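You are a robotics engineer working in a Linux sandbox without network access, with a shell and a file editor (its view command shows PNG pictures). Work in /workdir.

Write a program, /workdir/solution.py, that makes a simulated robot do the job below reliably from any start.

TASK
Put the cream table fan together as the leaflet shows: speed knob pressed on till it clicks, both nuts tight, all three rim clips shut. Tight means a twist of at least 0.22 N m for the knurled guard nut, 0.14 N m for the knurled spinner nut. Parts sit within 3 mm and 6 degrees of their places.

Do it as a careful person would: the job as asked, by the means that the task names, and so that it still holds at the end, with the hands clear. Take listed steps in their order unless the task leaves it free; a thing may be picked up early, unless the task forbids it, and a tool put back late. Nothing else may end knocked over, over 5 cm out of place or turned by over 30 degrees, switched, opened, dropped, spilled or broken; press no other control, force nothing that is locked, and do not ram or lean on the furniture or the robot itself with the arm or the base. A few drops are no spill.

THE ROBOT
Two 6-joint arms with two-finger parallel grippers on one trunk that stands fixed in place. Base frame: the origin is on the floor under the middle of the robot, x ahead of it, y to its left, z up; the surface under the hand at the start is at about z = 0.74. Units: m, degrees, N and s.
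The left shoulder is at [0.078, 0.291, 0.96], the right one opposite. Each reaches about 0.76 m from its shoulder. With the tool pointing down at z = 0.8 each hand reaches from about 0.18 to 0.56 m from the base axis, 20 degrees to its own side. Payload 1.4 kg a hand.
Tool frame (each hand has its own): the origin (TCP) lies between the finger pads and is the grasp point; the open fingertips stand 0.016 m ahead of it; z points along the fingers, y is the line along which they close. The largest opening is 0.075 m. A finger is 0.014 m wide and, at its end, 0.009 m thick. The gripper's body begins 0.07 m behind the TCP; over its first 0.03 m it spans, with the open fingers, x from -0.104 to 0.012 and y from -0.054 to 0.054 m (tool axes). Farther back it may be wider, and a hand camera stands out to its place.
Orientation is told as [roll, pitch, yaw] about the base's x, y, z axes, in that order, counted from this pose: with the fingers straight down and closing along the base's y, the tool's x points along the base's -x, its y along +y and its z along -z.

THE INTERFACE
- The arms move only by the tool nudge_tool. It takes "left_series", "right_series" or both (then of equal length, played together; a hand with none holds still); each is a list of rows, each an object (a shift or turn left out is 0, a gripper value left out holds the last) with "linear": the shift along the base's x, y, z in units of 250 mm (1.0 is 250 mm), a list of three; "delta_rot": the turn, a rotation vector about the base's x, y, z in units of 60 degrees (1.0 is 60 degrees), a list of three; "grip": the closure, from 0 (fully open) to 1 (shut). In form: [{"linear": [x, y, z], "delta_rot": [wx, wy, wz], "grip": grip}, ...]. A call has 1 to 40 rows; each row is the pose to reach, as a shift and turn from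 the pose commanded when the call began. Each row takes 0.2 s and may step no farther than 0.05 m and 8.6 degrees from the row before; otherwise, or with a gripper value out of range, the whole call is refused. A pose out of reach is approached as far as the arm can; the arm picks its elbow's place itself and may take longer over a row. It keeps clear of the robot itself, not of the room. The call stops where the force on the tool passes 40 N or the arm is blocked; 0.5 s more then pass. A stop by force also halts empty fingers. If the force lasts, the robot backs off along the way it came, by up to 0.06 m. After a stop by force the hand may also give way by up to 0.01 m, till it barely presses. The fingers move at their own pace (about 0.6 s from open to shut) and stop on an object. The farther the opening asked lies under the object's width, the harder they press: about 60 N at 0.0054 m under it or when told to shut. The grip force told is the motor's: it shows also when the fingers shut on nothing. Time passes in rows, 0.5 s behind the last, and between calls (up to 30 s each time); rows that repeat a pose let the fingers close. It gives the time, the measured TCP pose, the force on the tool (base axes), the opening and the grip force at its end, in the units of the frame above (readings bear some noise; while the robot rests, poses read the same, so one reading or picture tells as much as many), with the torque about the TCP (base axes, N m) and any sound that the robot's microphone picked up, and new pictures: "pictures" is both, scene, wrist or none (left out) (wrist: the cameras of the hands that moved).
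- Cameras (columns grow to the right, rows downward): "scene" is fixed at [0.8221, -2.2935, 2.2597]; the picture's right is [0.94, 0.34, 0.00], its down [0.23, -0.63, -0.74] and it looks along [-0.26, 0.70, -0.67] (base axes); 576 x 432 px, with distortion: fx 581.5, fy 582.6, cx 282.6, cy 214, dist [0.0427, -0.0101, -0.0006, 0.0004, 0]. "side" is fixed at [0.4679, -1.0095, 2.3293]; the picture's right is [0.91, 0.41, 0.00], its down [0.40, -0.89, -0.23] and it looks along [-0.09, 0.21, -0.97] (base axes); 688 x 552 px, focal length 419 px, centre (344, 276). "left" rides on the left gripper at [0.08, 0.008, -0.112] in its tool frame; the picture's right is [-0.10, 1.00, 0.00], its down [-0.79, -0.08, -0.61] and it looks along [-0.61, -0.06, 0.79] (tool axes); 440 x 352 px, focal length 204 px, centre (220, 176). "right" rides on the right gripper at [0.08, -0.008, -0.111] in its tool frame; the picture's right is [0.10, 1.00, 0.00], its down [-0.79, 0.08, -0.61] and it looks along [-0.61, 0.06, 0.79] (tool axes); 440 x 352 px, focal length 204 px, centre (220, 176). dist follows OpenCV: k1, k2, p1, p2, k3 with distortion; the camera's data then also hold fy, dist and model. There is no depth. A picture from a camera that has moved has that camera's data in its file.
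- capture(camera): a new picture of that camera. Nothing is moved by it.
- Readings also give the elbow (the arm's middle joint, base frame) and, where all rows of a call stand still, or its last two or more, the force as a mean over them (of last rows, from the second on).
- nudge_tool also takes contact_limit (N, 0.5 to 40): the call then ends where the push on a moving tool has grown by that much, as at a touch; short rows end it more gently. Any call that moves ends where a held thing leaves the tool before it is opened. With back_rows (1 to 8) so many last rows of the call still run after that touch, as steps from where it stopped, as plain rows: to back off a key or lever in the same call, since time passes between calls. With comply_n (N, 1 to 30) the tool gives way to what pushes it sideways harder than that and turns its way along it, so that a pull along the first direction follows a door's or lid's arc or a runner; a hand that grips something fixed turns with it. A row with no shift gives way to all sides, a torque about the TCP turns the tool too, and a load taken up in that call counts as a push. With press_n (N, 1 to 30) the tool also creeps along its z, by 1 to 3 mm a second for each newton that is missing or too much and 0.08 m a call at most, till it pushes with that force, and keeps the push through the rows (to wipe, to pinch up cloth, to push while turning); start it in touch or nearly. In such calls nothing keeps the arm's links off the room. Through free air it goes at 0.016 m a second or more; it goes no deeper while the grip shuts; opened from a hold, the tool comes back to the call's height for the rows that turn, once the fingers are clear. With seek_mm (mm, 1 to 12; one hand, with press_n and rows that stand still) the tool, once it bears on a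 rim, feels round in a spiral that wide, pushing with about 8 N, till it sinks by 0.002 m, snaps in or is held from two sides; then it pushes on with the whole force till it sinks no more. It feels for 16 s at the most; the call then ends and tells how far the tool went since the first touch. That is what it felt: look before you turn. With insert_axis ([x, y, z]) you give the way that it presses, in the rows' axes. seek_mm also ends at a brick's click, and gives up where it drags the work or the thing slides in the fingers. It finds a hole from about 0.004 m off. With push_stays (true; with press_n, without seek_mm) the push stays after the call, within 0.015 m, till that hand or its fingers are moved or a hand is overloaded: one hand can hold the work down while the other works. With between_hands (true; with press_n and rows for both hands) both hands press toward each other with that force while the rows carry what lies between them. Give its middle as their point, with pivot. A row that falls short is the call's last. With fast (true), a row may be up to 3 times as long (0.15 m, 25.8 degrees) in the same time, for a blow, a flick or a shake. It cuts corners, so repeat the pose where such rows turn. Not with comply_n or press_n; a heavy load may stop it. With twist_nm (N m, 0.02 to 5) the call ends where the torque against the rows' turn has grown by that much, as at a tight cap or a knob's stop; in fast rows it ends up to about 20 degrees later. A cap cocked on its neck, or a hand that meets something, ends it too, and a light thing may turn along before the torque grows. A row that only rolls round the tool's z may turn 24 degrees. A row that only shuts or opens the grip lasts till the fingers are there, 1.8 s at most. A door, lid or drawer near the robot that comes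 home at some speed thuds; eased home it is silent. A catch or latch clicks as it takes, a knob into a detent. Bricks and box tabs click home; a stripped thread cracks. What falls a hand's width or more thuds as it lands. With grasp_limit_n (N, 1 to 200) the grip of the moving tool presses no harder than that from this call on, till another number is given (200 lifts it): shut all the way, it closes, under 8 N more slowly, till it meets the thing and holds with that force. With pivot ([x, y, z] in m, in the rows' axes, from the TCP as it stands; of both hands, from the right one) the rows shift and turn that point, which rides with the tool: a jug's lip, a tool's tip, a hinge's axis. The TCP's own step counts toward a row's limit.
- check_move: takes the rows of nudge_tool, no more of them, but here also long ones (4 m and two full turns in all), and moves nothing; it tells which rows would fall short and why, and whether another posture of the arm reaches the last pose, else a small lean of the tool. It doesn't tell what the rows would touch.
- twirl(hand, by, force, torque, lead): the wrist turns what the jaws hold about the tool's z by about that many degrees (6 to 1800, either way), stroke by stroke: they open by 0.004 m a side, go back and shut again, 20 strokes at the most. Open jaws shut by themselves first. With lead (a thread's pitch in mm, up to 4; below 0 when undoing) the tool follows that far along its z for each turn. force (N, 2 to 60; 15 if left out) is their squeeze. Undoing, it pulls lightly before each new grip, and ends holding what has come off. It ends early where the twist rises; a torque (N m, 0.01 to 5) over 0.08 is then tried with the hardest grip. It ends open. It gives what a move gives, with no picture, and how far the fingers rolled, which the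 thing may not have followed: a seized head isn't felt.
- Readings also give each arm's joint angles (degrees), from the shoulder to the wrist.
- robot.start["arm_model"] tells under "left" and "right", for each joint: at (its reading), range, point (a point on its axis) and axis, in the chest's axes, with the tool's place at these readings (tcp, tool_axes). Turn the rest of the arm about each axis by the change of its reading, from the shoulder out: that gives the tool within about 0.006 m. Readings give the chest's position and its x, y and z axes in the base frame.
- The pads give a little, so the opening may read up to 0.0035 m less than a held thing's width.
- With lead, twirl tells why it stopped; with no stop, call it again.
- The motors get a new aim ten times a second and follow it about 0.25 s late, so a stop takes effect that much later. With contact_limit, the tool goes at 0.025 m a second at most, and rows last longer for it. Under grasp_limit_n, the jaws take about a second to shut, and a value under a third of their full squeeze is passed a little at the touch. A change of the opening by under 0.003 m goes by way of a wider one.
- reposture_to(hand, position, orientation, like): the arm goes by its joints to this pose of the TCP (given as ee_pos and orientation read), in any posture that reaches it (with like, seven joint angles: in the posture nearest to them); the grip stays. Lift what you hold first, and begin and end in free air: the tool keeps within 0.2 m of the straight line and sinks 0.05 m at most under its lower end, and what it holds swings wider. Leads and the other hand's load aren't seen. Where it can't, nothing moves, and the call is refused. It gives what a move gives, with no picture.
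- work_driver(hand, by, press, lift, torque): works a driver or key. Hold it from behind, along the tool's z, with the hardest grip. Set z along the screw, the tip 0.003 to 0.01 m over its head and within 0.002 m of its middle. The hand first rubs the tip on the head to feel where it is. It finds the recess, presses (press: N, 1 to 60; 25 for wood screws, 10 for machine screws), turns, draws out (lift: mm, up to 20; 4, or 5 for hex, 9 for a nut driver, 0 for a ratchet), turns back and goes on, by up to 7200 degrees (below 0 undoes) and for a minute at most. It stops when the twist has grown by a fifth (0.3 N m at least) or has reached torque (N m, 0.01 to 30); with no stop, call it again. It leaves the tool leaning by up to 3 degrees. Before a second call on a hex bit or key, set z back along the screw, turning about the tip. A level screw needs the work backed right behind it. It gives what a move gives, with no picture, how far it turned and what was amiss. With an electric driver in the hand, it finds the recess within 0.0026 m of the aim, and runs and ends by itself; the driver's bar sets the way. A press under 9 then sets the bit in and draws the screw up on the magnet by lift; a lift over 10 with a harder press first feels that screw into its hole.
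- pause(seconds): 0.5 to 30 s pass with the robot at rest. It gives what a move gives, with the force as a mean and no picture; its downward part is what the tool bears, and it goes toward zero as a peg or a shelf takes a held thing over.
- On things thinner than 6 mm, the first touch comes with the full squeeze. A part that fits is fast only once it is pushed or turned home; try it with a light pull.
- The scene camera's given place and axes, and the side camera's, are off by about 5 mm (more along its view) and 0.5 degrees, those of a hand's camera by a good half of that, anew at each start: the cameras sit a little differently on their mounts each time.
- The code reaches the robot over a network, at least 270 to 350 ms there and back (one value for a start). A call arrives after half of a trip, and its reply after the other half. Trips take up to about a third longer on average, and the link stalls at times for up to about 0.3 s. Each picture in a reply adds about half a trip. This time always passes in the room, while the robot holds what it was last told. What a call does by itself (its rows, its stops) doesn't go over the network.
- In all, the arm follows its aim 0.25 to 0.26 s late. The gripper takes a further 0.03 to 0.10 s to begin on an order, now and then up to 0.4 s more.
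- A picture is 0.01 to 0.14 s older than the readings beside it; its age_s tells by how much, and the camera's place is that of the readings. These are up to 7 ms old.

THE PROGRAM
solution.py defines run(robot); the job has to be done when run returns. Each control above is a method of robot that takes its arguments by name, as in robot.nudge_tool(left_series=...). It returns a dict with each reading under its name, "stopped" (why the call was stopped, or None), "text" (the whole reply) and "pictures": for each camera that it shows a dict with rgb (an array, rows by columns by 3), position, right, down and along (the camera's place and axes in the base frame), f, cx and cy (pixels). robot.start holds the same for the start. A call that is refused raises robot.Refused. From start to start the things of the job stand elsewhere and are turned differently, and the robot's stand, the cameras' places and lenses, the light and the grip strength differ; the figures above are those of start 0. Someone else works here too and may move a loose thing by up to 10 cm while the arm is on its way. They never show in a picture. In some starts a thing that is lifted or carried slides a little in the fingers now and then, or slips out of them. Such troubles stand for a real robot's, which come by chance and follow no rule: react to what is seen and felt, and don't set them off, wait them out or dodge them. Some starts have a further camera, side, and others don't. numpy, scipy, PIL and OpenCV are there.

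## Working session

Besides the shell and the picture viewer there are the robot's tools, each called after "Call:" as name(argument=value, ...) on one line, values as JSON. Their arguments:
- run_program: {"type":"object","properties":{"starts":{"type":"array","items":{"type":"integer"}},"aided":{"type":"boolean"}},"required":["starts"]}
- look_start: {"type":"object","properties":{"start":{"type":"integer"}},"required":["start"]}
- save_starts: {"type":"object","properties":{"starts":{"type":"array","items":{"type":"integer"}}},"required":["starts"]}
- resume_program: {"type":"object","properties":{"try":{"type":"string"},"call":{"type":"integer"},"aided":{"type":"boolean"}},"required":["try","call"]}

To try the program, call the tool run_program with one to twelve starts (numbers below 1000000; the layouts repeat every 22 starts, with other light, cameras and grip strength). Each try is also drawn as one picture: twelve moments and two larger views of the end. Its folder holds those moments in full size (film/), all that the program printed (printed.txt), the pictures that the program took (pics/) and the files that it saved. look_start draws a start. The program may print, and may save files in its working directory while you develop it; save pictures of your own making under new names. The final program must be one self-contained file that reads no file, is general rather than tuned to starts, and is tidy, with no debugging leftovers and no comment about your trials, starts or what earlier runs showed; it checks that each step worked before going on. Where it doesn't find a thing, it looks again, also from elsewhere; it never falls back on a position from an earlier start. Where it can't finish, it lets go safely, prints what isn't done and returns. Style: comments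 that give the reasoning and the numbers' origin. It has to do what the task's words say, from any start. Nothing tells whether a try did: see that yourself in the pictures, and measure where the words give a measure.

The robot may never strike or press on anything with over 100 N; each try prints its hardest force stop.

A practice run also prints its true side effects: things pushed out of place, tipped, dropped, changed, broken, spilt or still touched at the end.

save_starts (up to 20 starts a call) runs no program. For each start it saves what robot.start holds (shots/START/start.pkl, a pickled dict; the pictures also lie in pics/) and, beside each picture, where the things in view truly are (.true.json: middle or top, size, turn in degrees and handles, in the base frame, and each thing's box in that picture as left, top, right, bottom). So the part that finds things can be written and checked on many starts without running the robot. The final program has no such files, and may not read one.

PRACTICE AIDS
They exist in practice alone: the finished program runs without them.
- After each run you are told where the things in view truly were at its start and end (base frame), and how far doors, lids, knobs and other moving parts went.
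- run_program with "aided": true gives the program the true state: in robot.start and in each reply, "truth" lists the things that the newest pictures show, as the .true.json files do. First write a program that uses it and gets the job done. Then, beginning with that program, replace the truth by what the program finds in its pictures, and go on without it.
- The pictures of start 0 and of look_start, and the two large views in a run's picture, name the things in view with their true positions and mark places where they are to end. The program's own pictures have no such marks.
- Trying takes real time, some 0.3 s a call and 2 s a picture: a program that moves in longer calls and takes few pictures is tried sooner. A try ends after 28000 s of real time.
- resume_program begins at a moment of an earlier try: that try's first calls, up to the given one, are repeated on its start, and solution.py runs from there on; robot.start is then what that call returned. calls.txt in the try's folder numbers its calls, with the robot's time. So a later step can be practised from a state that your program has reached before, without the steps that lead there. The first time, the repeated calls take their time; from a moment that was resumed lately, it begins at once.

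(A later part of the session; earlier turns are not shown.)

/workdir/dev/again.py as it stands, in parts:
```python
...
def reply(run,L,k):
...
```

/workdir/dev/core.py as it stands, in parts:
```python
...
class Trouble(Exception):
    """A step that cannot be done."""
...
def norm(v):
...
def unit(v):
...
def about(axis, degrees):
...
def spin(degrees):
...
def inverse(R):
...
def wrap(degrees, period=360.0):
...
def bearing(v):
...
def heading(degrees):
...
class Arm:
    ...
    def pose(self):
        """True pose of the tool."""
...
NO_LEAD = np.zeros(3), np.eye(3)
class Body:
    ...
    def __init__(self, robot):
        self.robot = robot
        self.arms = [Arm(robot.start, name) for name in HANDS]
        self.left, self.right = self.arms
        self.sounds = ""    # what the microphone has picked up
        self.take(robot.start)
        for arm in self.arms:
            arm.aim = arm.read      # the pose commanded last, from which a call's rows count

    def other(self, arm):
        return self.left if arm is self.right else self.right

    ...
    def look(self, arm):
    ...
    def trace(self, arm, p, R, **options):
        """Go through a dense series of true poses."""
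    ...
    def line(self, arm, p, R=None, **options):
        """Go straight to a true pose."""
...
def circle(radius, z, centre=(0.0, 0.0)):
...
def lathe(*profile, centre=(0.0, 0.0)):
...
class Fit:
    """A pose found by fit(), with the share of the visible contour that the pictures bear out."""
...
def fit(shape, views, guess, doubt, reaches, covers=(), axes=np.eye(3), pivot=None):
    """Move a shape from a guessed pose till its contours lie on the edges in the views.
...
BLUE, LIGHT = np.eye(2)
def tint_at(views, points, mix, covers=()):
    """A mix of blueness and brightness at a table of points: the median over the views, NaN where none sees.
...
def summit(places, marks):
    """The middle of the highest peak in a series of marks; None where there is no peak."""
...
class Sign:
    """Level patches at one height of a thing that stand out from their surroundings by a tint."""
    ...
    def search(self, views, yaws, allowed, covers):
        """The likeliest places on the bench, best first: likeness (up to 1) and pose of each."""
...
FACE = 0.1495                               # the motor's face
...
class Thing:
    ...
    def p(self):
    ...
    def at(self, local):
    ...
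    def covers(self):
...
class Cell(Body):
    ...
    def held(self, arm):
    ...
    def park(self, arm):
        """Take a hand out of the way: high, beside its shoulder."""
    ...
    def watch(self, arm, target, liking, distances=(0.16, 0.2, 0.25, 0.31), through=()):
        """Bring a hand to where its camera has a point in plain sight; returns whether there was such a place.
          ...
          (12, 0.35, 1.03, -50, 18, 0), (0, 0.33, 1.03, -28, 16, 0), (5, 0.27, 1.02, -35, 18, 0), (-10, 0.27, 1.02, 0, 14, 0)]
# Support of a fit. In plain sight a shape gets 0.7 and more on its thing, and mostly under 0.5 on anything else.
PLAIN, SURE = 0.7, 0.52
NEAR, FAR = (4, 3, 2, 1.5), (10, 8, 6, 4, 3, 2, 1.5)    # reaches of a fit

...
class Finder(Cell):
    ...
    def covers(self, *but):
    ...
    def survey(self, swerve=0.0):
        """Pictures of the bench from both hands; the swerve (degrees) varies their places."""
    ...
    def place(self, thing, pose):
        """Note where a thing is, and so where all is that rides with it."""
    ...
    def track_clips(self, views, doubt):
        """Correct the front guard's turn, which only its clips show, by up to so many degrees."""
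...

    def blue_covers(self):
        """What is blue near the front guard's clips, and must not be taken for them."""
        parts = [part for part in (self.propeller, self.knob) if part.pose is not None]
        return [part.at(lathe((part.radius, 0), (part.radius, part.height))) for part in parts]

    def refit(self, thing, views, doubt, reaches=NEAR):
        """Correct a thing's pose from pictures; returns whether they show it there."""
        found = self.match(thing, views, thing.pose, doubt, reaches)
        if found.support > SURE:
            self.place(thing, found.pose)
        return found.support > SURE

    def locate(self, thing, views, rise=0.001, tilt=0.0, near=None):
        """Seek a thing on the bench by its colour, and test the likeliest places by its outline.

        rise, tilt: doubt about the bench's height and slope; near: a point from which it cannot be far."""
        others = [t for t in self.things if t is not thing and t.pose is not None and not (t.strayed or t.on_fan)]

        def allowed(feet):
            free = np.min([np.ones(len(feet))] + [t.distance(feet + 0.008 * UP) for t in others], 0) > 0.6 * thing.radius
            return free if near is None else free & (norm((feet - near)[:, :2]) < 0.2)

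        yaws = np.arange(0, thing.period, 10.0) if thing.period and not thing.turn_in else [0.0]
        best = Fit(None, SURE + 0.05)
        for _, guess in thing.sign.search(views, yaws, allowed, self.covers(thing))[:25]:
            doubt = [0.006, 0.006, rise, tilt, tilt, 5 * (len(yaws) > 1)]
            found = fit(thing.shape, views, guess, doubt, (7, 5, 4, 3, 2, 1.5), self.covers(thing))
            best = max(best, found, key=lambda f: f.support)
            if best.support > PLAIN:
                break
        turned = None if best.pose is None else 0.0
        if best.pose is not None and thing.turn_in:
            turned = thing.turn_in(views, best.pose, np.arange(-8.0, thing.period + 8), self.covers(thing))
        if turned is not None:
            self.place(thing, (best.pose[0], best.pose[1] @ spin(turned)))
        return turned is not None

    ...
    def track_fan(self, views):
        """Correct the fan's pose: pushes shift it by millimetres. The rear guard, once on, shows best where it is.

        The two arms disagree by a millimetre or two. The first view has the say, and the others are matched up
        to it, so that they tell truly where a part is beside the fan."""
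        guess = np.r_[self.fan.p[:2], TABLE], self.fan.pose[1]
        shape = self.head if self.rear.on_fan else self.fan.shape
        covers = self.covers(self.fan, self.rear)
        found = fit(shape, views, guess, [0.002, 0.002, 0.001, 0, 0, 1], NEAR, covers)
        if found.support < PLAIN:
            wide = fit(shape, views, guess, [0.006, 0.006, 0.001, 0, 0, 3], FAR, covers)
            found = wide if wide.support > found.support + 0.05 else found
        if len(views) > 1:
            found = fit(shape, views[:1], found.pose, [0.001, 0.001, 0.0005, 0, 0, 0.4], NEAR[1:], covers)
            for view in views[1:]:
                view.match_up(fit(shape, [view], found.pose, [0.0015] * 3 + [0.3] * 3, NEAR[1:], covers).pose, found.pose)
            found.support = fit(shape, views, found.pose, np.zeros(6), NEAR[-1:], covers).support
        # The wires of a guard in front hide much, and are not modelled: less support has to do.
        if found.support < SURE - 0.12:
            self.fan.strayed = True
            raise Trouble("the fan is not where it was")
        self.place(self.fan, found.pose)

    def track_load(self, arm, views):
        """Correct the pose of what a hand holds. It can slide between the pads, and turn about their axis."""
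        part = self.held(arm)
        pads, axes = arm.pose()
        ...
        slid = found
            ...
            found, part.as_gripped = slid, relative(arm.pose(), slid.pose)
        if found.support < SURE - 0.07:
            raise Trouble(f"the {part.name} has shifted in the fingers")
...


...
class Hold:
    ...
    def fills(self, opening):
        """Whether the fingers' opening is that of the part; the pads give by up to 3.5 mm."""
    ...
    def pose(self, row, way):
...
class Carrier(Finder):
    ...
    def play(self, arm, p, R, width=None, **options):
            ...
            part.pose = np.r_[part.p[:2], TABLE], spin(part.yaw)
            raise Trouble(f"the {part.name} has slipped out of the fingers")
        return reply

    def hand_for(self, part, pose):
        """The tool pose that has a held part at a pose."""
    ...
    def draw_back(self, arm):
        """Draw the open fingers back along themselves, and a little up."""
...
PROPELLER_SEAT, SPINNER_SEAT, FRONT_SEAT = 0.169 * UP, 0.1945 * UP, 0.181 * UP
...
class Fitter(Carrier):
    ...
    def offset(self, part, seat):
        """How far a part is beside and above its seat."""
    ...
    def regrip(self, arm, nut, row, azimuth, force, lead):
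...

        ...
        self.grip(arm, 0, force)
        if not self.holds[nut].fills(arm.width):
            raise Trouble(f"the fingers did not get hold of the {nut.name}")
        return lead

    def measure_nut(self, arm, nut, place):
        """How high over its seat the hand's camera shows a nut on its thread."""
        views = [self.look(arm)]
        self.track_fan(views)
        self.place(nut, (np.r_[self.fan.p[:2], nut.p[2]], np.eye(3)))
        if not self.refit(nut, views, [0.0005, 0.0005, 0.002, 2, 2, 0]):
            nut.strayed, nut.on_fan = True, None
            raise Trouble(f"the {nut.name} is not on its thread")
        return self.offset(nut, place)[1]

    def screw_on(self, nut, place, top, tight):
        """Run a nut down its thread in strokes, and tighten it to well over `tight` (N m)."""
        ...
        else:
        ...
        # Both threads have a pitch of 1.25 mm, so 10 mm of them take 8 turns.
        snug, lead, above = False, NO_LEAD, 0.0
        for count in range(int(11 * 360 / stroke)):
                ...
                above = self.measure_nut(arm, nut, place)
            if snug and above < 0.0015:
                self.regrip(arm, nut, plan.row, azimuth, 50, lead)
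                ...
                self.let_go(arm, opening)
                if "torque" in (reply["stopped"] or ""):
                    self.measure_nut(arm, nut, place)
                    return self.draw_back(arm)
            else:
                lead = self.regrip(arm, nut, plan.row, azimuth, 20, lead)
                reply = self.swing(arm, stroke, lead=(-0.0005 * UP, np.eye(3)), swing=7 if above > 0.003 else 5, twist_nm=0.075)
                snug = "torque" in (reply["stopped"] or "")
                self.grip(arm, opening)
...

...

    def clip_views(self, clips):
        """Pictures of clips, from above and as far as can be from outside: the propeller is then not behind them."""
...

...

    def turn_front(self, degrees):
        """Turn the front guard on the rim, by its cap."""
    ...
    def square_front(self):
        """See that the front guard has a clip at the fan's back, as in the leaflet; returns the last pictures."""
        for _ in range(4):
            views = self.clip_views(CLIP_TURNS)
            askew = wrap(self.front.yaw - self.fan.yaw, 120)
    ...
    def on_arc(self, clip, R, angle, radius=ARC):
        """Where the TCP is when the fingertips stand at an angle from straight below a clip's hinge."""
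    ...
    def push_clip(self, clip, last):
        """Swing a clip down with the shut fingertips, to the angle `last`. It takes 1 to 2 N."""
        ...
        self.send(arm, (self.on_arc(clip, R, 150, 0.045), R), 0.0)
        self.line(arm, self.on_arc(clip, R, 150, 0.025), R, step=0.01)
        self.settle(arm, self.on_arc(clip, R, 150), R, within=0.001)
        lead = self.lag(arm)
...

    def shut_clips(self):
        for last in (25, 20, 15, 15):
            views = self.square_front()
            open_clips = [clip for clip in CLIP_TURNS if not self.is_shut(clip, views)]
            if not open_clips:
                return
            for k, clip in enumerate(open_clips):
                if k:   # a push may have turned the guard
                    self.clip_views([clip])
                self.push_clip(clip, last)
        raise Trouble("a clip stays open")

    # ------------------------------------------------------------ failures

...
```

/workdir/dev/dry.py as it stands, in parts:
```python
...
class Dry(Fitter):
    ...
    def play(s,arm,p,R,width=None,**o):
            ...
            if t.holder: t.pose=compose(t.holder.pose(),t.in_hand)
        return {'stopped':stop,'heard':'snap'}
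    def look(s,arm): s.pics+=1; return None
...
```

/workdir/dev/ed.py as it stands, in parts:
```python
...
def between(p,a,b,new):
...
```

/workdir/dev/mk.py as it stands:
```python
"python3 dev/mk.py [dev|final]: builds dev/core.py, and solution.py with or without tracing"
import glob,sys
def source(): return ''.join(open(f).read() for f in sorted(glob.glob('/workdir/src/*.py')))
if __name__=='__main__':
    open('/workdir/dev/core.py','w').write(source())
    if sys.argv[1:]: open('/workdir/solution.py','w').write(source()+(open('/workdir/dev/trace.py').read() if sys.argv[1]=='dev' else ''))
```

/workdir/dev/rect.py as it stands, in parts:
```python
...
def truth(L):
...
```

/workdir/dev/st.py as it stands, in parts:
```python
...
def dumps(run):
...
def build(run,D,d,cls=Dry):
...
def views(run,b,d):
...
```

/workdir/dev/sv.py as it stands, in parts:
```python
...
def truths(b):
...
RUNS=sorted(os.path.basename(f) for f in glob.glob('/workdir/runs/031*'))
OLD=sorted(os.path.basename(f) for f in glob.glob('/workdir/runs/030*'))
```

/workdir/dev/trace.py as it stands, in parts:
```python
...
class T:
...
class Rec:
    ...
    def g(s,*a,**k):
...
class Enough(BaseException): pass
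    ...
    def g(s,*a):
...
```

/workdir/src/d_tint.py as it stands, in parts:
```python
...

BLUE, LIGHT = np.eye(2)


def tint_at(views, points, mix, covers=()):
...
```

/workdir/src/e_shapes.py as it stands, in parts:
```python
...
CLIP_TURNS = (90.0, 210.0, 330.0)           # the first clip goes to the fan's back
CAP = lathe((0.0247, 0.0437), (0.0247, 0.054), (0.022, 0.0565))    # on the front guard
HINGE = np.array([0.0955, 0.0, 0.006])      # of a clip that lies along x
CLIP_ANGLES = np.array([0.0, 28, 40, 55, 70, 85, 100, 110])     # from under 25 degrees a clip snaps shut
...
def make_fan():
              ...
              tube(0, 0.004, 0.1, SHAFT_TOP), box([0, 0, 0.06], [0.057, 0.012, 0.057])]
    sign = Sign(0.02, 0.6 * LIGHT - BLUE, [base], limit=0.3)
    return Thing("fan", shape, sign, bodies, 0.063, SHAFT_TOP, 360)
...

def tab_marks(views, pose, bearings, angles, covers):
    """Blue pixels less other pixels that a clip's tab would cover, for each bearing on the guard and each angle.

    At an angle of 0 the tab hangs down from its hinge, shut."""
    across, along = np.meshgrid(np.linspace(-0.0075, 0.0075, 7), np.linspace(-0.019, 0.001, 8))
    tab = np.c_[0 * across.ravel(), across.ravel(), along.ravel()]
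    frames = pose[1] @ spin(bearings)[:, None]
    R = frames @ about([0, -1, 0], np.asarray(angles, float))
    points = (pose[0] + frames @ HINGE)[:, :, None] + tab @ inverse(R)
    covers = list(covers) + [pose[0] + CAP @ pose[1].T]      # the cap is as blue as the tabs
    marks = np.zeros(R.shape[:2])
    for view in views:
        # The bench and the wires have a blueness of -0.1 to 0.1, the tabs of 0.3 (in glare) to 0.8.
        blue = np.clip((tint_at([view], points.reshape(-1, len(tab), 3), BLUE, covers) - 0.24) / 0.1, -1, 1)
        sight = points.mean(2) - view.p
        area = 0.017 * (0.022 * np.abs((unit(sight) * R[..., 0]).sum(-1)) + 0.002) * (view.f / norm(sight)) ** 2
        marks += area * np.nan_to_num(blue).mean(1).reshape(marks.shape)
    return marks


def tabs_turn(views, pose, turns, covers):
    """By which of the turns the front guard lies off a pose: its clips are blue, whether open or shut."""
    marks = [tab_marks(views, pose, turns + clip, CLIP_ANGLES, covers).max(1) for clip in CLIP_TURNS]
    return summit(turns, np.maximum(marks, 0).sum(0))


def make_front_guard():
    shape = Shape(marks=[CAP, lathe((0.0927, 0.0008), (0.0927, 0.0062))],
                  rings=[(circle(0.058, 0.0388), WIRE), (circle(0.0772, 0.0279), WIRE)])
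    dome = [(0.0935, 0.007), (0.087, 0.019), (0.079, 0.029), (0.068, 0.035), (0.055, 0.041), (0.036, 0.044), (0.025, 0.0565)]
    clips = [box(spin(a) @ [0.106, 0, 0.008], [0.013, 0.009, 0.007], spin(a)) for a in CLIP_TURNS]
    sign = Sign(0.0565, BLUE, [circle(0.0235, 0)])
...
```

View /workdir/pics/a.png

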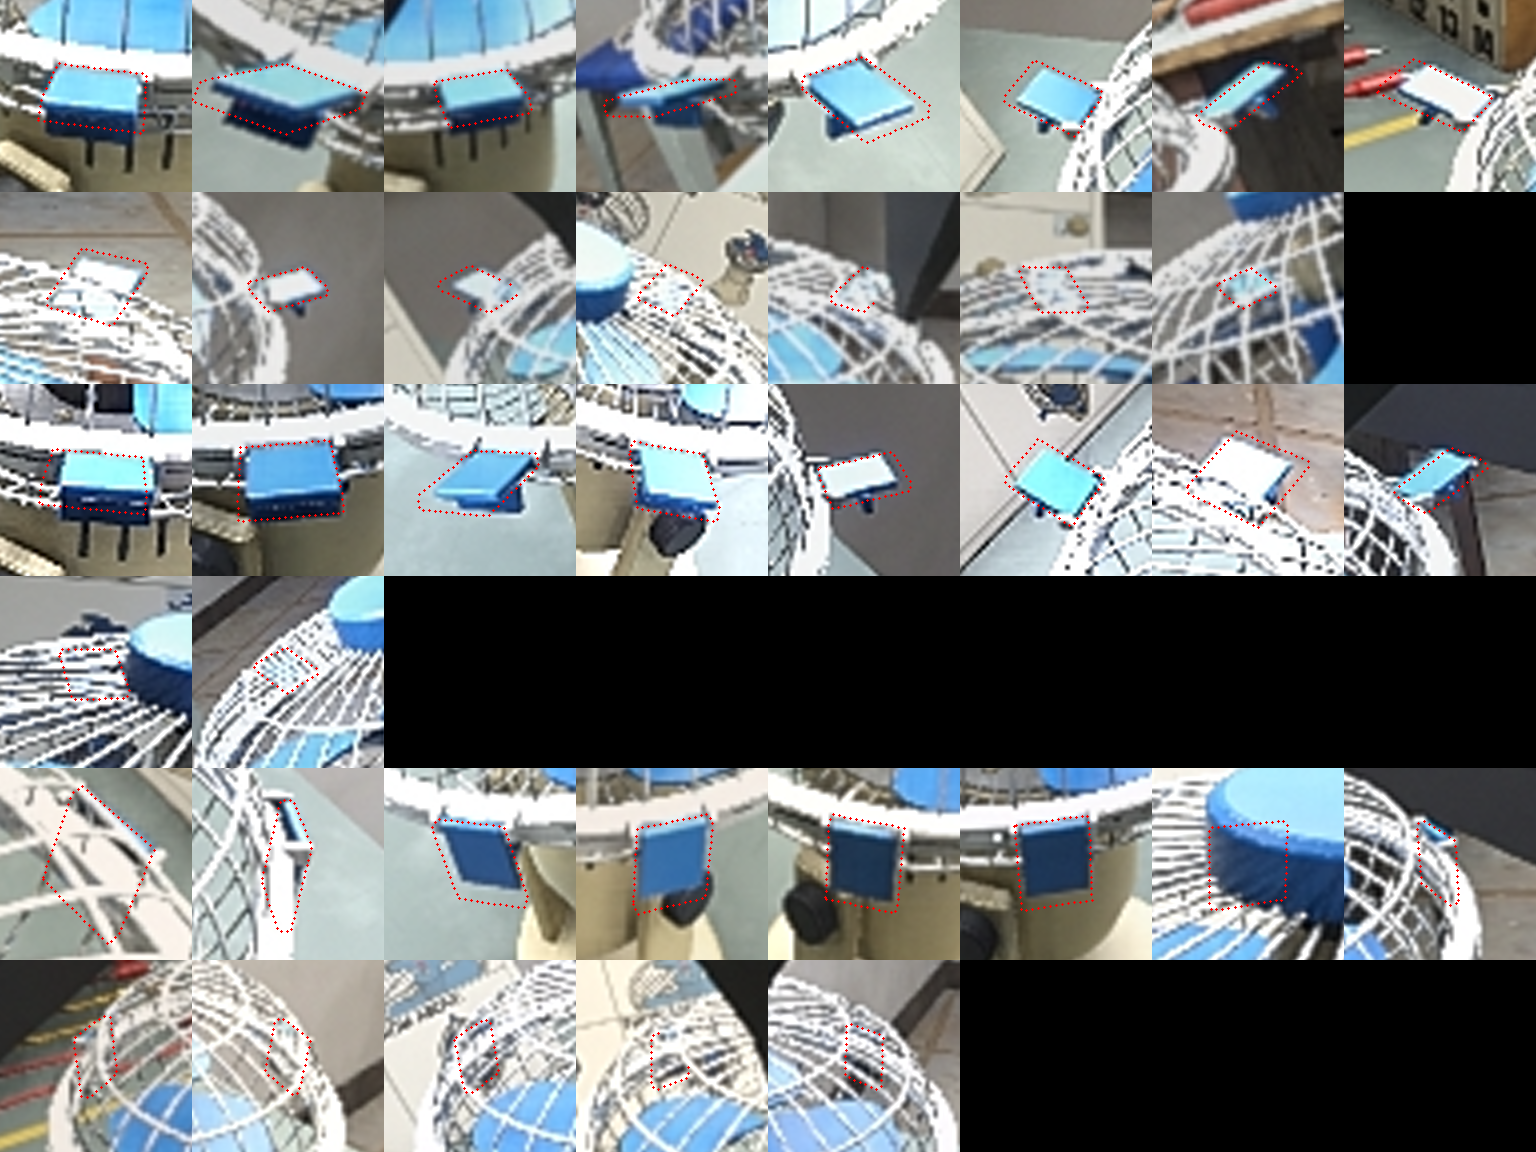

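```bash
cd /workdir; export OMP_NUM_THREADS=1 OPENBLAS_NUM_THREADS=1; python3 - <<'E'
import sys; sys.path.insert(0,'dev'); from ed import *
between('e_shapes.py','def tab_marks(','def make_front_guard','''def tab_marks(views, pose, bearings, angles, covers):
    """How a clip's tab would stand out (-1 to 1), for each bearing on the guard and each angle; and from how many pixels.

    At an angle of 0 the tab hangs down from its hinge, shut. It is blue, or white in glare."""
    # Rows across the tab, which is 16 mm wide: two points beside it, five on it, and two beside it.
    across, along = np.meshgrid([-13, -11.5, -6, -3, 0, 3, 6, 11.5, 13], np.linspace(-17, -5, 5))
    tab = np.c_[0 * across.ravel(), across.ravel(), along.ravel()] / 1000
    R = spin(bearings)[:, None] @ about([0, -1, 0], np.asarray(angles, float))
    local = ((spin(bearings) @ HINGE)[:, None, None] + tab @ inverse(R)).reshape(R.shape[:2] + across.shape + (3,))
    points = pose[0] + local @ pose[1].T
    marks, pixels = np.zeros((2,) + R.shape[:2])
    for view in views:
        tint = tint_at([view], points.reshape(-1, len(tab), 3), 1.5 * BLUE + LIGHT, covers).reshape(points.shape[:-1])
        contrast = tint[..., 2:7].mean(-1) - np.maximum(tint[..., :2].mean(-1), tint[..., 7:].mean(-1))
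        # Nothing counts that is seen through the cage, for which an ellipsoid stands.
        sight = pose[1].T @ (view.p - pose[0]) - local[..., 4, :]
        start, way = local[..., 4, :] / CAGE, unit(sight / CAGE)
        contrast[norm(start + np.maximum(-(start * way).sum(-1), 0)[..., None] * way) < 1] = np.nan
        area = 0.016 * 0.018 * np.abs((unit(sight) * R[..., None, :, 0]).sum(-1)) * (view.f / norm(sight)) ** 2
        marks += (area * np.nan_to_num(np.clip(contrast / 0.25, -1, 1))).mean(-1)
        pixels += (area * np.isfinite(contrast)).mean(-1)
    return marks / (pixels + 40), pixels      # a few pixels prove little


def tabs_turn(views, pose, turns, covers):
    """By which of the turns the front guard lies off a pose: only its clips show that, whether open or shut."""
    marks = [tab_marks(views, pose, turns + clip, CLIP_ANGLES, covers)[0].max(1) for clip in CLIP_TURNS]
    return summit(turns, np.maximum(marks, 0).sum(0))


''')
sub('e_shapes.py','HINGE = np','CAGE = np.array([0.0935, 0.0935, 0.056])                            # half axes of the two guards together\nHINGE = np')
E
python3 dev/mk.py; cd dev; cat > t10.py <<'E'
from sv import *
for run in sys.argv[1:]:
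    D=dumps(run)
    for d in D:
        if d[1]=='fit' and d[2]=='front guard' and d[6]['things']['front guard'][3] is not None and d[4][1][2]==0.001:
            b=build(run,D,d); V=views(run,b,d); pose=d[5][0]
            ty=b.truth['front guard']['yaw']+b.frame[0]; pose=(pose[0],pose[1]@spin(wrap(ty-bearing(pose[1][:,0]),120)))
            turns=np.arange(-66,66.1); m=np.maximum([tab_marks(V,pose,turns+c,CLIP_ANGLES,[])[0].max(1) for c in CLIP_TURNS],0).sum(0)
            t=summit(turns,m); o='%s %d v%d turn %.1f peak %.2f other %.2f |'%(run[-2:],d[0],len(V),t or 99,m.max(),m[np.abs(turns-(t or 0))>10].max())
            M,P=tab_marks(V,(pose[0],pose[1]@spin(t if t and abs(t)<6 else 0)),np.array(CLIP_TURNS),CLIP_ANGLES,[])
            for mm,pp in zip(M,P): o+=' [%s px%d/%d/%d]'%(' '.join('%3d'%(100*x) for x in mm),pp[0],pp[2],pp[-1])
            print(o)
E
python3 t10.py 030_start66 030_start69 030_start70 030_start71 030_start73 030_start75 030_start84; grep -h "push_clip\|turn_front" ../runs/030_start{66,69,70,71,73,75,84}/trace.txt | grep -v XX | awk '{printf "%s:%s ",$1,$3}'
```

```text
66 502 v6 turn -0.4 peak 2.67 other 0.31 | [ 55   2   2   8   1  45  75  87 px523/753/287] [ 65   0 -18 -24 -17   9  63  88 px183/295/320] [-65 -48 -38 -25  -5  22  80  89 px147/292/350]
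66 522 v2 turn 0.2 peak 0.90 other 0.63 | [  0   0   0   0   0   0   0   0 px0/0/0] [ 52  -3 -17 -23  -5  18  76  89 px181/284/344] [  0   0   0   0   0   0   0   0 px0/0/0]
66 542 v2 turn -1.0 peak 1.04 other 0.44 | [  0  -7   0 -25   3   1  -2 -14 px0/0/81] [  0   0   0   0   0   0   0   0 px0/0/0] [-60 -30 -21  -3  11  40  80  87 px142/283/344]
66 572 v6 turn -0.6 peak 2.52 other 0.22 | [ 90  47  30  23  35  54  70  68 px388/596/371] [ 81  27  15   8   8  -9  -3 -16 px181/293/416] [ 79  45  23   6 -10 -11 -23 -29 px153/301/397]
69 819 v6 turn -0.5 peak 2.27 other 0.42 | [ 31   6  11   1  -8  23  48  76 px752/1047/479] [-67 -59 -43 -25 -13  17  60  85 px129/240/232] [-79 -81 -16  16  -2   0  31  65 px159/198/172]
69 852 v6 turn -0.1 peak 2.21 other 0.52 | [ 72  52  47  47  75  49  22  -2 px543/748/509] [-68 -65 -52 -36 -20  21  68  82 px126/234/188] [-60 -66 -83 -79 -34 -23  18  64 px148/197/211]
71 518 v6 turn 0.5 peak 2.68 other 0.60 | [ 38   1  -4   4  -6  26  78  89 px525/755/357] [-37  -7  -3  -5   0   9  76  87 px172/294/268] [-63 -34 -23  -3   5  37  80  90 px158/302/399]
71 537 v2 turn -0.3 peak 0.91 other 0.45 | [  0   0  -3 -29 -14 -32 -24 -27 px0/1/82] [  0   0   0   0   0   0   0   0 px0/0/0] [-42  -6   7  13  19  52  81  90 px150/288/386]
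71 567 v6 turn 0.5 peak 2.36 other 0.55 | [ 89  44  27  32  32  50  63  51 px508/741/449] [  2  14  -5 -14  -6   7  83  89 px178/311/352] [ 56  31  18  18  17   2 -10 -15 px154/298/416]
71 596 v6 turn 0.3 peak 2.36 other 0.40 | [ 88  51  35  27  31  33  59  45 px390/593/430] [ 81  17   8  10   8  25  16   3 px175/313/394] [ 65  30  24  21   6   0  -8 -13 px159/305/438]
71 624 v6 turn 0.1 peak 2.39 other 0.38 | [ 90  44  35  30  30  40  55  41 px389/585/420] [ 81  16  10   9   8  25  18   6 px178/314/395] [ 66  32  34  31  19  -6 -14 -25 px156/263/604]
73 567 v6 turn 0.7 peak 2.57 other 0.16 | [-69 -52 -38 -20 -12  20  79  87 px165/266/271] [ 42   8   5   8  -2   8  82  90 px768/956/383] [ -8 -15 -27 -28 -16  -4  42  79 px174/281/315]
73 587 v2 turn 1.1 peak 1.42 other 0.10 | [  0   0   0   0   0 -14 -14 -11 px0/0/37] [ 74  16   0 -14  17  27  68  86 px526/742/266] [  0   0   0   0   0   0   7  37 px0/0/24]
73 621 v6 turn 0.4 peak 2.31 other 0.40 | [ 80  55  25  -3 -23 -31 -41 -38 px163/257/295] [ 75  20  17  -1   7   2  13  24 px641/904/379] [-47 -56 -44 -35 -31   3  54  72 px180/286/393]
73 649 v6 turn 1.3 peak 2.41 other 0.41 | [ 80  51  46  30   8 -10 -25 -28 px169/271/313] [ 80  34  25  26  45  63  65  56 px539/766/341] [  1   0  -1  -8  -4   5  74  76 px174/278/406]
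75 579 v6 turn 0.1 peak 2.38 other 0.39 | [ 27  -8  -2 -13 -27  11  42  87 px528/769/354] [ 62  19  13  11  16  38  82  87 px322/459/270] [-50 -36 -34 -28 -34 -20  -6  59 px178/239/142]
75 613 v6 turn 0.7 peak 2.23 other 0.33 | [-34 -44 -41 -38 -21  24  49  88 px260/413/464] [-53 -73 -76 -78 -65 -52 -11  50 px58/128/145] [-18 -23 -27 -34 -47  -2  55  87 px313/474/704]
75 648 v6 turn 0.5 peak 2.54 other 0.20 | [ 17 -10 -10 -16 -15  24  48  87 px629/742/354] [ 55  15  10  11   9  34  75  86 px333/468/256] [-51 -40 -31 -33 -49 -39  -2  80 px139/208/162]
75 680 v6 turn -0.4 peak 2.13 other 0.33 | [ 42  -1  -3  -5   0  18  23  22 px518/748/343] [ 52  18  18  23   4  33  77  87 px323/461/270] [-48 -35 -32 -13 -31 -20  23  80 px170/235/186]
75 712 v6 turn 0.1 peak 1.67 other 0.37 | [-85 -53 -47 -37 -28 -25 -29 -32 px235/394/283] [-45 -50 -51 -50 -49 -55 -17  75 px128/210/122] [  2 -32 -22 -27 -29   5  54  94 px293/456/660]
75 744 v6 turn 0.0 peak 2.17 other 0.24 | [ 44  28  24  18   7  25  21   9 px543/776/399] [ 57   3   1   0  17  50  87  87 px327/462/269] [-45 -70 -55 -68 -61 -26  52  78 px73/169/255]
75 776 v6 turn 0.7 peak 1.92 other 0.26 | [-77 -44 -33 -16  10  26  -5 -28 px139/279/279] [-52 -71 -78 -79 -79 -78 -10  73 px73/145/110] [ 54  11  -5 -13  -9  19  65  93 px314/514/837]
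75 809 v6 turn 0.0 peak 1.99 other 0.23 | [ 27  22  13  14 -21   0 -25 -40 px545/782/395] [ 65  19  18  14   7  35  86  87 px317/451/267] [-49 -70 -52 -66 -61 -19  61  77 px87/183/258]
84 630 v6 turn -0.0 peak 2.27 other 0.38 | [ 10 -23 -27 -30 -18   4  47  79 px920/1293/520] [-65 -50 -40 -17  10  44  67  83 px142/250/203] [-30 -39 -42 -44 -46 -42  21  64 px138/229/221]
84 649 v2 turn 2.2 peak 0.95 other 0.47 | [ 12   7  23   2 -24 -18 -38   0 px322/154/15] [-15  13  22  32  46  43  66  50 px127/235/203] [  0   0   0   0   0   0   0   0 px0/0/0]
84 668 v2 turn 58.6 peak 0.89 other 0.89 | [-15  -5 -13 -19 -18 -12  -6  -5 px7/11/72] [  0   0   0   0   0   0   0   0 px0/0/0] [-36 -39 -46 -52 -49 -34  35  78 px138/235/287]
84 702 v6 turn -0.3 peak 1.29 other 0.49 | [ 22   1   4   5  -2  23  36  30 px956/1003/487] [ 77  38  29   4  -4 -22 -22 -27 px135/262/224] [ 18   3 -13 -16 -17 -15 -27 -26 px141/245/326]
502:push_clip(90,25) 522:push_clip(210,25) 542:push_clip(330,25) 819:push_clip(90,25) 518:push_clip(90,25) 537:push_clip(330,25) 567:push_clip(210,20) 596:push_clip(90,15) 567:push_clip(90,25) 587:push_clip(210,25) 621:push_clip(210,20) 579:turn_front(48.76) 613:turn_front(-48.5) 648:push_clip(90,25) 680:turn_front(36.49) 712:turn_front(-38.31) 744:turn_front(49.02) 776:turn_front(-47.26) 630:push_clip(90,25) 649:push_clip(210,25) 668:push_clip(330,25) 
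```

```bash
cd /workdir; cat > dev/sup.py <<'E'
"supports of fits by the function that asked for them"
import sys,re,glob,collections,numpy as np
S=collections.defaultdict(list)
for f in sorted(sum((glob.glob('/workdir/runs/%s*/trace.txt'%a) for a in sys.argv[1:]),[])):
    pend=[]
    for l in open(f):
        m=re.search(r'  fit (.*) (\d+) s([\d.]+)',l)
        if m: pend.append((m[1],float(m[3]),int(l.split()[0]))); continue
        m=re.search(r'^ *\d+ +\d+ +(?:XX )?(\w+)',l)
        if pend and m:
            k=m[1]
            if k=='refit': k+=re.search(r'\),(\([^)]*\))',l)[1].replace('0.00','.')
            if k!='locate': S[k,pend[-1][0]].append((max(p[1] for p in pend) if k=='track_load' else pend[-1][1],f.split('start')[1].split('/')[0],pend[-1][2]))
            pend=[]
for k,v in sorted(S.items()):
    v.sort(); print('%-36s %-12s n%3d med %.2f low'%(*k,len(v),v[len(v)//2][0]),' '.join('%.2f(%s:%d)'%x for x in v[:4]))
E
python3 dev/sup.py 030_start{66,69,70,71,73,75,84}; grep -B12 -A3 "XX measure_nut" runs/030_start70/trace.txt | cut -c1-220 | head -30
```

```text
is_shut                              fan          n 15 med 0.64 low 0.44(84:630) 0.48(84:702) 0.56(69:852) 0.59(75:648)
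push_clip                            fan          n  6 med 0.68 low 0.51(84:649) 0.62(73:587) 0.62(84:668) 0.68(66:522)
refit(.05,.05,.2,2,2,0)              guard nut    n 63 med 0.85 low 0.46(70:255) 0.52(70:250) 0.63(75:162) 0.64(70:167)
refit(.05,.05,.2,2,2,0)              spinner nut  n 48 med 0.95 low 0.66(75:521) 0.74(75:515) 0.75(73:496) 0.75(73:502)
refit(.1,.1,.2,2,2,3)                front guard  n  6 med 0.79 low 0.71(69:797) 0.77(84:609) 0.78(75:555) 0.79(66:481)
refit(.1,.1,.2,2,2,3)                propeller    n  6 med 0.76 low 0.62(66:304) 0.68(84:438) 0.71(69:613) 0.76(71:321)
refit(.1,.1,.2,2,2,3)                rear guard   n  7 med 0.87 low 0.82(75:129) 0.87(69:173) 0.87(70:114) 0.87(73:118)
refit(.1,.1,.2,2,2,3)                speed knob   n 10 med 0.96 low 0.85(84:86) 0.92(84:100) 0.93(75:98) 0.95(66:86)
refit(.2,.2,.1,0,0,3)                front guard  n  6 med 0.79 low 0.63(73:518) 0.74(75:536) 0.77(66:454) 0.79(84:587)
refit(.2,.2,.1,0,0,3)                guard nut    n  9 med 0.85 low 0.65(84:233) 0.75(70:122) 0.80(84:254) 0.81(66:128)
refit(.2,.2,.1,0,0,3)                propeller    n  8 med 0.61 low 0.51(75:294) 0.59(73:330) 0.59(75:311) 0.61(69:565)
refit(.2,.2,.1,0,0,3)                rear guard   n  7 med 0.92 low 0.75(69:146) 0.79(73:91) 0.92(66:95) 0.92(75:106)
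refit(.2,.2,.1,0,0,3)                speed knob   n  8 med 0.97 low 0.85(69:61) 0.87(69:97) 0.95(66:61) 0.96(84:61)
refit(.2,.2,.1,0,0,3)                spinner nut  n 10 med 0.89 low 0.67(75:371) 0.81(75:390) 0.85(73:364) 0.87(69:548)
refit(.2,.2,0,0,0,2)                 fan          n  7 med 0.82 low 0.75(73:55) 0.77(70:55) 0.77(75:55) 0.82(69:55)
refit(.2,.2,0,0,0,2)                 front guard  n  7 med 0.86 low 0.80(73:55) 0.80(84:55) 0.85(75:55) 0.86(69:55)
refit(.2,.2,0,0,0,2)                 guard nut    n  7 med 0.91 low 0.83(70:55) 0.83(84:55) 0.87(75:55) 0.91(66:55)
refit(.2,.2,0,0,0,2)                 propeller    n  7 med 0.89 low 0.82(73:55) 0.88(69:55) 0.88(84:55) 0.89(70:55)
refit(.2,.2,0,0,0,2)                 rear guard   n  7 med 0.86 low 0.82(69:55) 0.84(75:55) 0.85(73:55) 0.86(84:55)
refit(.2,.2,0,0,0,2)                 speed knob   n  7 med 0.96 low 0.94(70:55) 0.94(84:55) 0.95(71:55) 0.96(73:55)
refit(.2,.2,0,0,0,2)                 spinner nut  n  7 med 0.89 low 0.78(70:55) 0.83(71:55) 0.86(84:55) 0.89(73:55)
refit(.3,.3,.1,1,1,0)                front guard  n 27 med 0.70 low 0.60(84:702) 0.61(69:819) 0.62(69:852) 0.62(73:621)
refit(.4,.4,.1,0,0,3)                front guard  n  6 med 0.87 low 0.81(73:516) 0.84(75:534) 0.87(66:452) 0.87(69:774)
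refit(.4,.4,.1,0,0,3)                guard nut    n  9 med 0.86 low 0.76(84:252) 0.80(70:120) 0.85(69:179) 0.85(84:231)
refit(.4,.4,.1,0,0,3)                propeller    n 19 med 0.70 low 0.59(75:279) 0.62(84:129) 0.65(73:328) 0.65(75:309)
refit(.4,.4,.1,0,0,3)                rear guard   n  8 med 0.93 low 0.13(84:175) 0.79(73:89) 0.90(69:144) 0.93(66:93)
refit(.4,.4,.1,0,0,3)                speed knob   n  9 med 0.98 low 0.08(69:79) 0.94(66:59) 0.95(69:59) 0.95(73:59)
refit(.4,.4,.1,0,0,3)                spinner nut  n 10 med 0.93 low 0.85(69:546) 0.87(75:369) 0.89(71:327) 0.90(84:106)
refit(.6,.6,.1,0,0,4)                propeller    n 10 med 0.31 low 0.08(69:525) 0.11(69:466) 0.17(69:409) 0.19(69:494)
track_fan                            fan          n 51 med 0.79 low 0.54(70:103) 0.54(73:104) 0.54(84:218) 0.55(84:208)
track_fan                            head         n188 med 0.74 low 0.44(84:609) 0.45(84:600) 0.46(70:250) 0.46(75:555)
track_load                           front guard  n 20 med 0.77 low 0.64(69:791) 0.66(84:600) 0.72(69:786) 0.72(84:596)
track_load                           guard nut    n 24 med 0.93 low 0.83(70:126) 0.84(84:238) 0.84(84:259) 0.87(66:134)
track_load                           propeller    n 24 med 0.67 low 0.58(84:412) 0.60(71:304) 0.60(75:317) 0.60(84:427)
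track_load                           rear guard   n 28 med 0.88 low 0.72(84:203) 0.72(84:208) 0.75(84:218) 0.76(71:115)
track_load                           speed knob   n 25 med 0.97 low 0.77(84:73) 0.87(75:72) 0.91(69:101) 0.91(84:77)
track_load                           spinner nut  n 22 med 0.96 low 0.76(75:396) 0.90(69:552) 0.91(66:316) 0.91(84:112)
turn_front                           fan          n  6 med 0.62 low 0.60(75:712) 0.61(75:613) 0.62(75:680) 0.62(75:744)
 250   716     fit guard nut 1 s0.52 [ 0.   0.2 -0.3] [ 2.7 -0.9 -0. ]
 250   716   refit(guard nut,(v),(0.0005,0.0005,0.002,2,2,0)) -> True [454.3 -79.1 891.4] y-0.0 t2.8 err[-0.2 -2.7 -0.6] tt0 | on fan [ -0.1   0.1 150.1] true [ -0.5  -0.  152. ] y188 
 250   716   measure_nut(left,guard nut,[0.    0.    0.151]) -> -0.0006362  
 252   724   grip(left,0,20) -> {} w43.0 F16.4 
 253   730   !! left stopped in row 18 (left hand): the torque grew by the amount asked; the commanded pose is now the measured one | stopped in row 18 (left hand): the torque grew by the amount asked; the commanded pose
 253   730   swing(left,100) -> stopped T[0.03, -0.02, -0.04] az-80 
 254   732   grip(left,0.0562) -> {} w56.4 F0.1 
 255   732     fit head 1 s0.56 [-0.3  0.3  1.3] [ 0. -0. -0.]
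 255   732     fit head 1 s0.57 [-0.3  0.4  1.3] [ 0.  -0.   0.6]
 255   732   track_fan((v)) -> None [453.9 -78.9 741.3] y-52.0 t0.0 err[-0.8 -2.2  1.3] y2.6 tt0 
 255   732     fit guard nut 1 s0.46 [0.1 0.1 0.4] [ 3.9  1.  -0. ]
 255   732   refit(guard nut,(v),(0.0005,0.0005,0.002,2,2,0)) -> False [453.9 -78.9 891.3] y0.0 t0.0 err[-0.5 -2.5 -0.7] tt0 | on fan [ -0.    0.  150.1] true [ -0.5  -0.  152. ] y112 
 255   732   XX measure_nut the guard nut is not on its thread
 255   732 XX fit_guard_nut the guard nut is not on its thread
 256   732 TRUTH guard nut fresh [0.468, -0.072, 0.899] z [0.892, 0.907] yaw 58.0 tilt 0 from fan [ -0.5  -0.  159. ]
 256   732 clear_hands()
```

```bash
cd /workdir; export OMP_NUM_THREADS=1 OPENBLAS_NUM_THREADS=1; python3 - <<'E'
import sys; sys.path.insert(0,'dev'); from ed import *
sub('e_shapes.py','''    return summit(turns, np.maximum(marks, 0).sum(0))
''','''    marks = np.maximum(marks, 0).sum(0)
    return summit(turns, marks) if marks.max() > TAB_SEEN else None
''')
sub('e_shapes.py','def tab_marks(','''TAB_SEEN = 0.45     # a tab in plain sight gets a mark of 0.6 to 0.9, and the bench or the floor under 0.3


def tab_marks(''')
between('i_build.py','    def clip_views(self','    def turn_front','''    def clip_views(self):
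        """Pictures of the clips, from above and as far as can be from outside: the cage then hides the least."""
        views = []
        for arm in self.arms:
            self.park(self.other(arm))
            for clip in CLIP_TURNS:
                outward = self.front.pose[1] @ heading(clip)
                if self.watch(arm, self.front.at(spin(clip) @ HINGE), lambda sight: -2 * np.abs(sight[:, 2] + 0.75) - sight @ outward,
                              through=[self.front, self.rear]):
                    views.append(self.look(arm))
        if not (views and self.refit(self.front, views, [0.003, 0.003, 0.001, 1, 1, 0], FAR[2:])):
            raise Trouble("the front guard is not to be seen on the fan")
        self.track_clips(views, 66)
        # The guard sits on the rear one, so the fan is wherever the guard is; its base tells how it is turned.
        seen = self.front.pose
        guess = seen[0] - FRONT_SEAT, self.fan.pose[1]
        found = fit(self.fan.shape, views, guess, [0.001, 0.001, 0.001, 0, 0, 3], FAR[2:], self.covers(self.fan))
        self.place(self.fan, found.pose if found.support > THERE else guess)
        self.place(self.front, seen)
        return views

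    def is_shut(self, clip, views):
        """Whether the views would show a clip's tab if it were open, and do not."""
        marks, pixels = (table[0] for table in tab_marks(views, self.front.pose, [clip], CLIP_ANGLES, self.blue_covers()))
        return pixels[-1] > 40 and marks[1:].max() < max(marks[0], TAB_SEEN)

''')
sub('i_build.py','views = self.clip_views(CLIP_TURNS)','views = self.clip_views()')
sub('i_build.py','''        self.line(arm, self.on_arc(clip, R, 150, 0.025), R, step=0.01)
''','''        views = [self.look(arm)]    # the last push may have turned the guard
        if self.refit(self.front, views, [0.0015, 0.0015, 0.0007, 0, 0, 0]):
            self.track_clips(views, 12)
        self.line(arm, self.on_arc(clip, R, 150, 0.025), R, step=0.01)
''')
between('i_build.py','    def shut_clips(self','    # ------------------------------------------------------------ failures','''    def shut_clips(self):
        self.square_front()
        open_clips = CLIP_TURNS
        for last in (25, 20, 15, 15):
            for clip in open_clips:
                self.push_clip(clip, last)
            views = self.square_front()
            open_clips = [clip for clip in CLIP_TURNS if not self.is_shut(clip, views)]
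            if not open_clips:
                return
        raise Trouble("a clip stays open")

''')
between('g_find.py','    def blue_covers','    def refit','''    def blue_covers(self):
        """What is blue behind the front guard's clips, and must not be taken for them."""
        parts = [part for part in (self.propeller, self.knob) if part.pose is not None and not part.on_fan]
        return [part.at(lathe((part.radius, 0), (part.radius, part.height))) for part in parts]

''')
between('g_find.py','# Support of a fit.','NEAR, FAR =','''# Support of a fit. In plain sight a shape gets 0.7 and more on its thing; the likest of all other things on the bench
# gets up to 0.45, and a place that the thing has left under 0.3.
PLAIN, SURE, THERE = 0.7, 0.57, 0.4
''')
sub('g_find.py','''        if found.support > SURE:
            self.place(thing, found.pose)
        return found.support > SURE
''','''        if found.support > THERE:
            self.place(thing, found.pose)
        return found.support > THERE
''')
sub('g_find.py','Fit(None, SURE + 0.05)','Fit(None, SURE)')
sub('g_find.py','if found.support < SURE - 0.12:','if found.support < THERE - 0.08:')
sub('g_find.py','if found.support < SURE - 0.07:','if found.support < THERE + 0.05:')
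between('i_build.py','    def measure_nut(','    def screw_on','''    def measure_nut(self, arm, nut, place):
        """How high over its seat a nut is on its thread: as the hand's camera shows it, or else as reckoned."""
        views = [self.look(arm)]
        self.track_fan(views)
        self.place(nut, (np.r_[self.fan.p[:2], nut.p[2]], np.eye(3)))
        self.refit(nut, views, [0.0005, 0.0005, 0.002, 1, 1, 0])
        return self.offset(nut, place)[1]

''')
sub('i_build.py','''        if not self.holds[nut].fills(arm.width):
            raise''','''        if not self.holds[nut].fills(arm.width):
            nut.strayed = True
            raise''')
sub('i_build.py','snug, lead, above = False, NO_LEAD, 0.0','snug, lead, above = 0, NO_LEAD, 0.0     # snug: how many strokes on end have stopped on their twist')
sub('i_build.py','            if snug and above < 0.0015:','            if snug and above < 0.0015 * snug:')
sub('i_build.py','''                if "torque" in (reply["stopped"] or ""):
                    self.measure_nut(arm, nut, place)
                    return self.draw_back(arm)
''','''                if "torque" in (reply["stopped"] or ""):
                    self.draw_back(arm)
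                    if self.measure_nut(arm, nut, place) < 0.003:
                        return
                    raise Trouble(f"the {nut.name} has jammed above its seat")
                snug = min(snug, 1)
''')
sub('i_build.py','snug = "torque" in (reply["stopped"] or "")','snug = snug + 1 if "torque" in (reply["stopped"] or "") else 0')
sub('h_carry.py','''            raise Trouble(f"the {part.name} has slipped out of the fingers")
''','''            raise Trouble(f"the {part.name} has slipped out of the fingers")
        if "meet the other arm" in reply["text"]:
            raise Trouble("the arms are in each other's way")
''')
sub('i_build.py','''        for arm in self.arms:
            part = self.held(arm)
            if part and norm''','''        for arm in self.arms:
            part = self.held(arm)
            if part:
                self.park(self.other(arm))
            if part and norm''')
t=open('dev/dry.py').read()
t=t.replace("{'stopped':stop,'heard':'snap'}","{'stopped':stop,'heard':'snap','text':''}")
open('dev/dry.py','w').write(t)
E
python3 dev/mk.py dev; cd dev; cat > t9.py <<'E'
from sv import *
import core
for run in (RUNS+OLD)[int(sys.argv[1])::2]:
    b,V=survey(run,Fitter); T=truths(b); t=b.front; out=run[:3]+run[9:]
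    turns=np.arange(-8.0,128); pose=(t.p,T[t][1]@spin(-50.0)); r=tabs_turn(V,pose,turns,b.covers(t)); out+=' front %.1f'%((r or 0)-50)
    for t,signs in ((b.spinner,[Sign(0.015, LIGHT - 0.5 * BLUE, [circle(0.015, 0)], limit=0.3),Sign(0.019, LIGHT - 0.5 * BLUE, [circle(0.0125, 0)], limit=0.3),Sign(0.019, LIGHT, [circle(0.0125, 0)], limit=0.3),Sign(0.015, 0.5*LIGHT - BLUE, [circle(0.015, 0)], limit=0.2)]),
        (b.fan,[b.fan.sign,Sign(0.023,0.6*LIGHT-BLUE,b.fan.sign.patches,limit=0.15),Sign(FACE,LIGHT,[circle(0.0385,0)],limit=0.3),Sign(FACE,LIGHT-0.5*BLUE,[circle(0.0385,0)],limit=0.3)])):
        out+=' | '+t.name[:3]
        for s in signs:
            C=s.search(V,np.arange(0,360,10.) if len(s.patches[0])>100 else [0.0],lambda f:np.ones(len(f),bool),b.covers(t) if t is b.spinner else [])
            k=next((k for k,(l,g) in enumerate(C) if norm((g[0]-T[t][0])[:2])<0.012),None)
            out+=' %s'%('-' if k is None else '%d(%.2f)'%(k,C[k][0]))
    print(out,flush=True)
E
(python3 t9.py 0 & python3 t9.py 1; wait)
```

```text
031101 front -0.3 | spi 0(0.73) 0(0.76) 0(0.68) 0(0.86) | fan 0(0.65) 7(0.45) 10(0.38) 2(0.46)
031102 front 0.1 | spi 0(0.77) 0(0.82) 0(0.78) 0(0.86) | fan 0(0.84) 0(0.80) 0(0.69) 0(0.77)
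031104 front -0.1 | spi 10(0.44) 13(0.43) 13(0.40) 0(0.63) | fan 0(0.66) 1(0.48) 4(0.44) 5(0.47)
031103 front -0.2 | spi 0(0.81) 0(0.90) 0(0.89) 0(0.86) | fan 0(0.88) 0(0.85) 0(0.78) 0(0.79)
031106 front -0.1 | spi 0(0.70) 0(0.71) 0(0.63) 0(0.81) | fan 0(0.82) 0(0.77) 0(0.63) 0(0.75)
031105 front -0.2 | spi 0(0.75) 0(0.79) 0(0.75) 0(0.83) | fan 0(0.71) 0(0.62) 0(0.56) 0(0.59)
031107 front -0.0 | spi 0(0.76) 0(0.82) 0(0.80) 0(0.82) | fan 0(0.67) 0(0.52) 7(0.42) 5(0.46)
031108 front 0.2 | spi 0(0.67) 1(0.68) 0(0.61) 0(0.79) | fan 0(0.79) 0(0.76) 0(0.69) 0(0.77)
031109 front -0.0 | spi 0(0.82) 0(0.89) 0(0.88) 0(0.85) | fan 0(0.85) 0(0.82) 0(0.80) 0(0.80)
03186 front 0.0 | spi 2(0.51) 10(0.42) 6(0.46) 1(0.60) | fan 8(0.45) - - 27(0.33)
03187 front -0.0 | spi 0(0.79) 0(0.92) 0(0.90) 0(0.88) | fan 0(0.74) 0(0.64) 0(0.67) 0(0.70)
03198 front -0.4 | spi 0(0.76) 0(0.83) 0(0.77) 0(0.86) | fan 0(0.83) 0(0.77) 2(0.56) 0(0.69)
03066 front 0.0 | spi 0(0.85) 0(0.89) 0(0.90) 0(0.87) | fan 0(0.82) 0(0.77) 0(0.77) 0(0.78)
03069 front -0.1 | spi 0(0.78) 0(0.84) 0(0.82) 0(0.83) | fan 1(0.68) 2(0.59) 4(0.46) 4(0.50)
03070 front -0.1 | spi 0(0.71) 0(0.77) 0(0.82) 6(0.56) | fan 0(0.73) 0(0.70) 0(0.63) 0(0.70)
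03071 front -0.2 | spi 0(0.78) 0(0.80) 0(0.77) 0(0.85) | fan 0(0.83) 0(0.79) 0(0.67) 0(0.73)
03073 front 0.6 | spi 0(0.76) 0(0.77) 0(0.81) 1(0.66) | fan 0(0.70) 0(0.60) 27(0.33) 18(0.36)
03075 front -0.3 | spi 0(0.75) 0(0.79) 0(0.76) 0(0.80) | fan 1(0.54) 9(0.42) - -
03076 front -0.5 | spi 0(0.81) 0(0.84) 0(0.83) 0(0.86) | fan 0(0.82) 0(0.77) 0(0.68) 0(0.72)
03077 front -0.1 | spi 0(0.69) 0(0.67) 0(0.62) 0(0.74) | fan 0(0.73) 0(0.70) 0(0.60) 0(0.71)
03079 front -0.1 | spi 0(0.86) 0(0.85) 0(0.86) 0(0.86) | fan 0(0.82) 0(0.80) 1(0.64) 1(0.72)
03084 front -0.2 | spi 0(0.64) 2(0.62) 1(0.57) 0(0.75) | fan 0(0.77) 0(0.69) 1(0.60) 1(0.67)
03086 front -0.1 | spi 1(0.52) 2(0.49) 2(0.48) 0(0.62) | fan 5(0.46) - - -
03087 front 0.0 | spi 0(0.81) 0(0.89) 0(0.89) 0(0.87) | fan 0(0.75) 0(0.64) 0(0.64) 0(0.67)
```

```bash
cd /workdir; export OMP_NUM_THREADS=1 OPENBLAS_NUM_THREADS=1; python3 - <<'E'
import sys; sys.path.insert(0,'dev'); from ed import *
sub('e_shapes.py','Sign(0.015, LIGHT - 0.5 * BLUE, [circle(0.015, 0)], limit=0.3)','Sign(0.015, CREAM, [circle(0.015, 0)], limit=0.25)')
sub('e_shapes.py','Sign(0.02, 0.6 * LIGHT - BLUE, [base], limit=0.3)','Sign(0.02, CREAM, [base], limit=0.3)')
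sub('d_tint.py','BLUE, LIGHT = np.eye(2)\n','BLUE, LIGHT = np.eye(2)\nCREAM = 0.6 * LIGHT - BLUE\n')
E
python3 dev/mk.py dev; cd dev; python3 dry.py 3; rm -rf ../runs/030*/pics/*_scene.png; df -h /workdir | tail -1
```

```text
/dev/vda        252G  3.9G   78G   5% /
Traceback (most recent call last):
  File "/workdir/dev/dry.py", line 82, in <module>
    b=layout(k); t0=time.time()
  File "/workdir/dev/dry.py", line 75, in layout
    x=T['leaflet']; u,v=np.meshgrid(np.linspace(-.2,.2,30),np.linspace(-.18,.18,30)); y=x['yaw']
      ~^^^^^^^^^^^
KeyError: 'leaflet'
```

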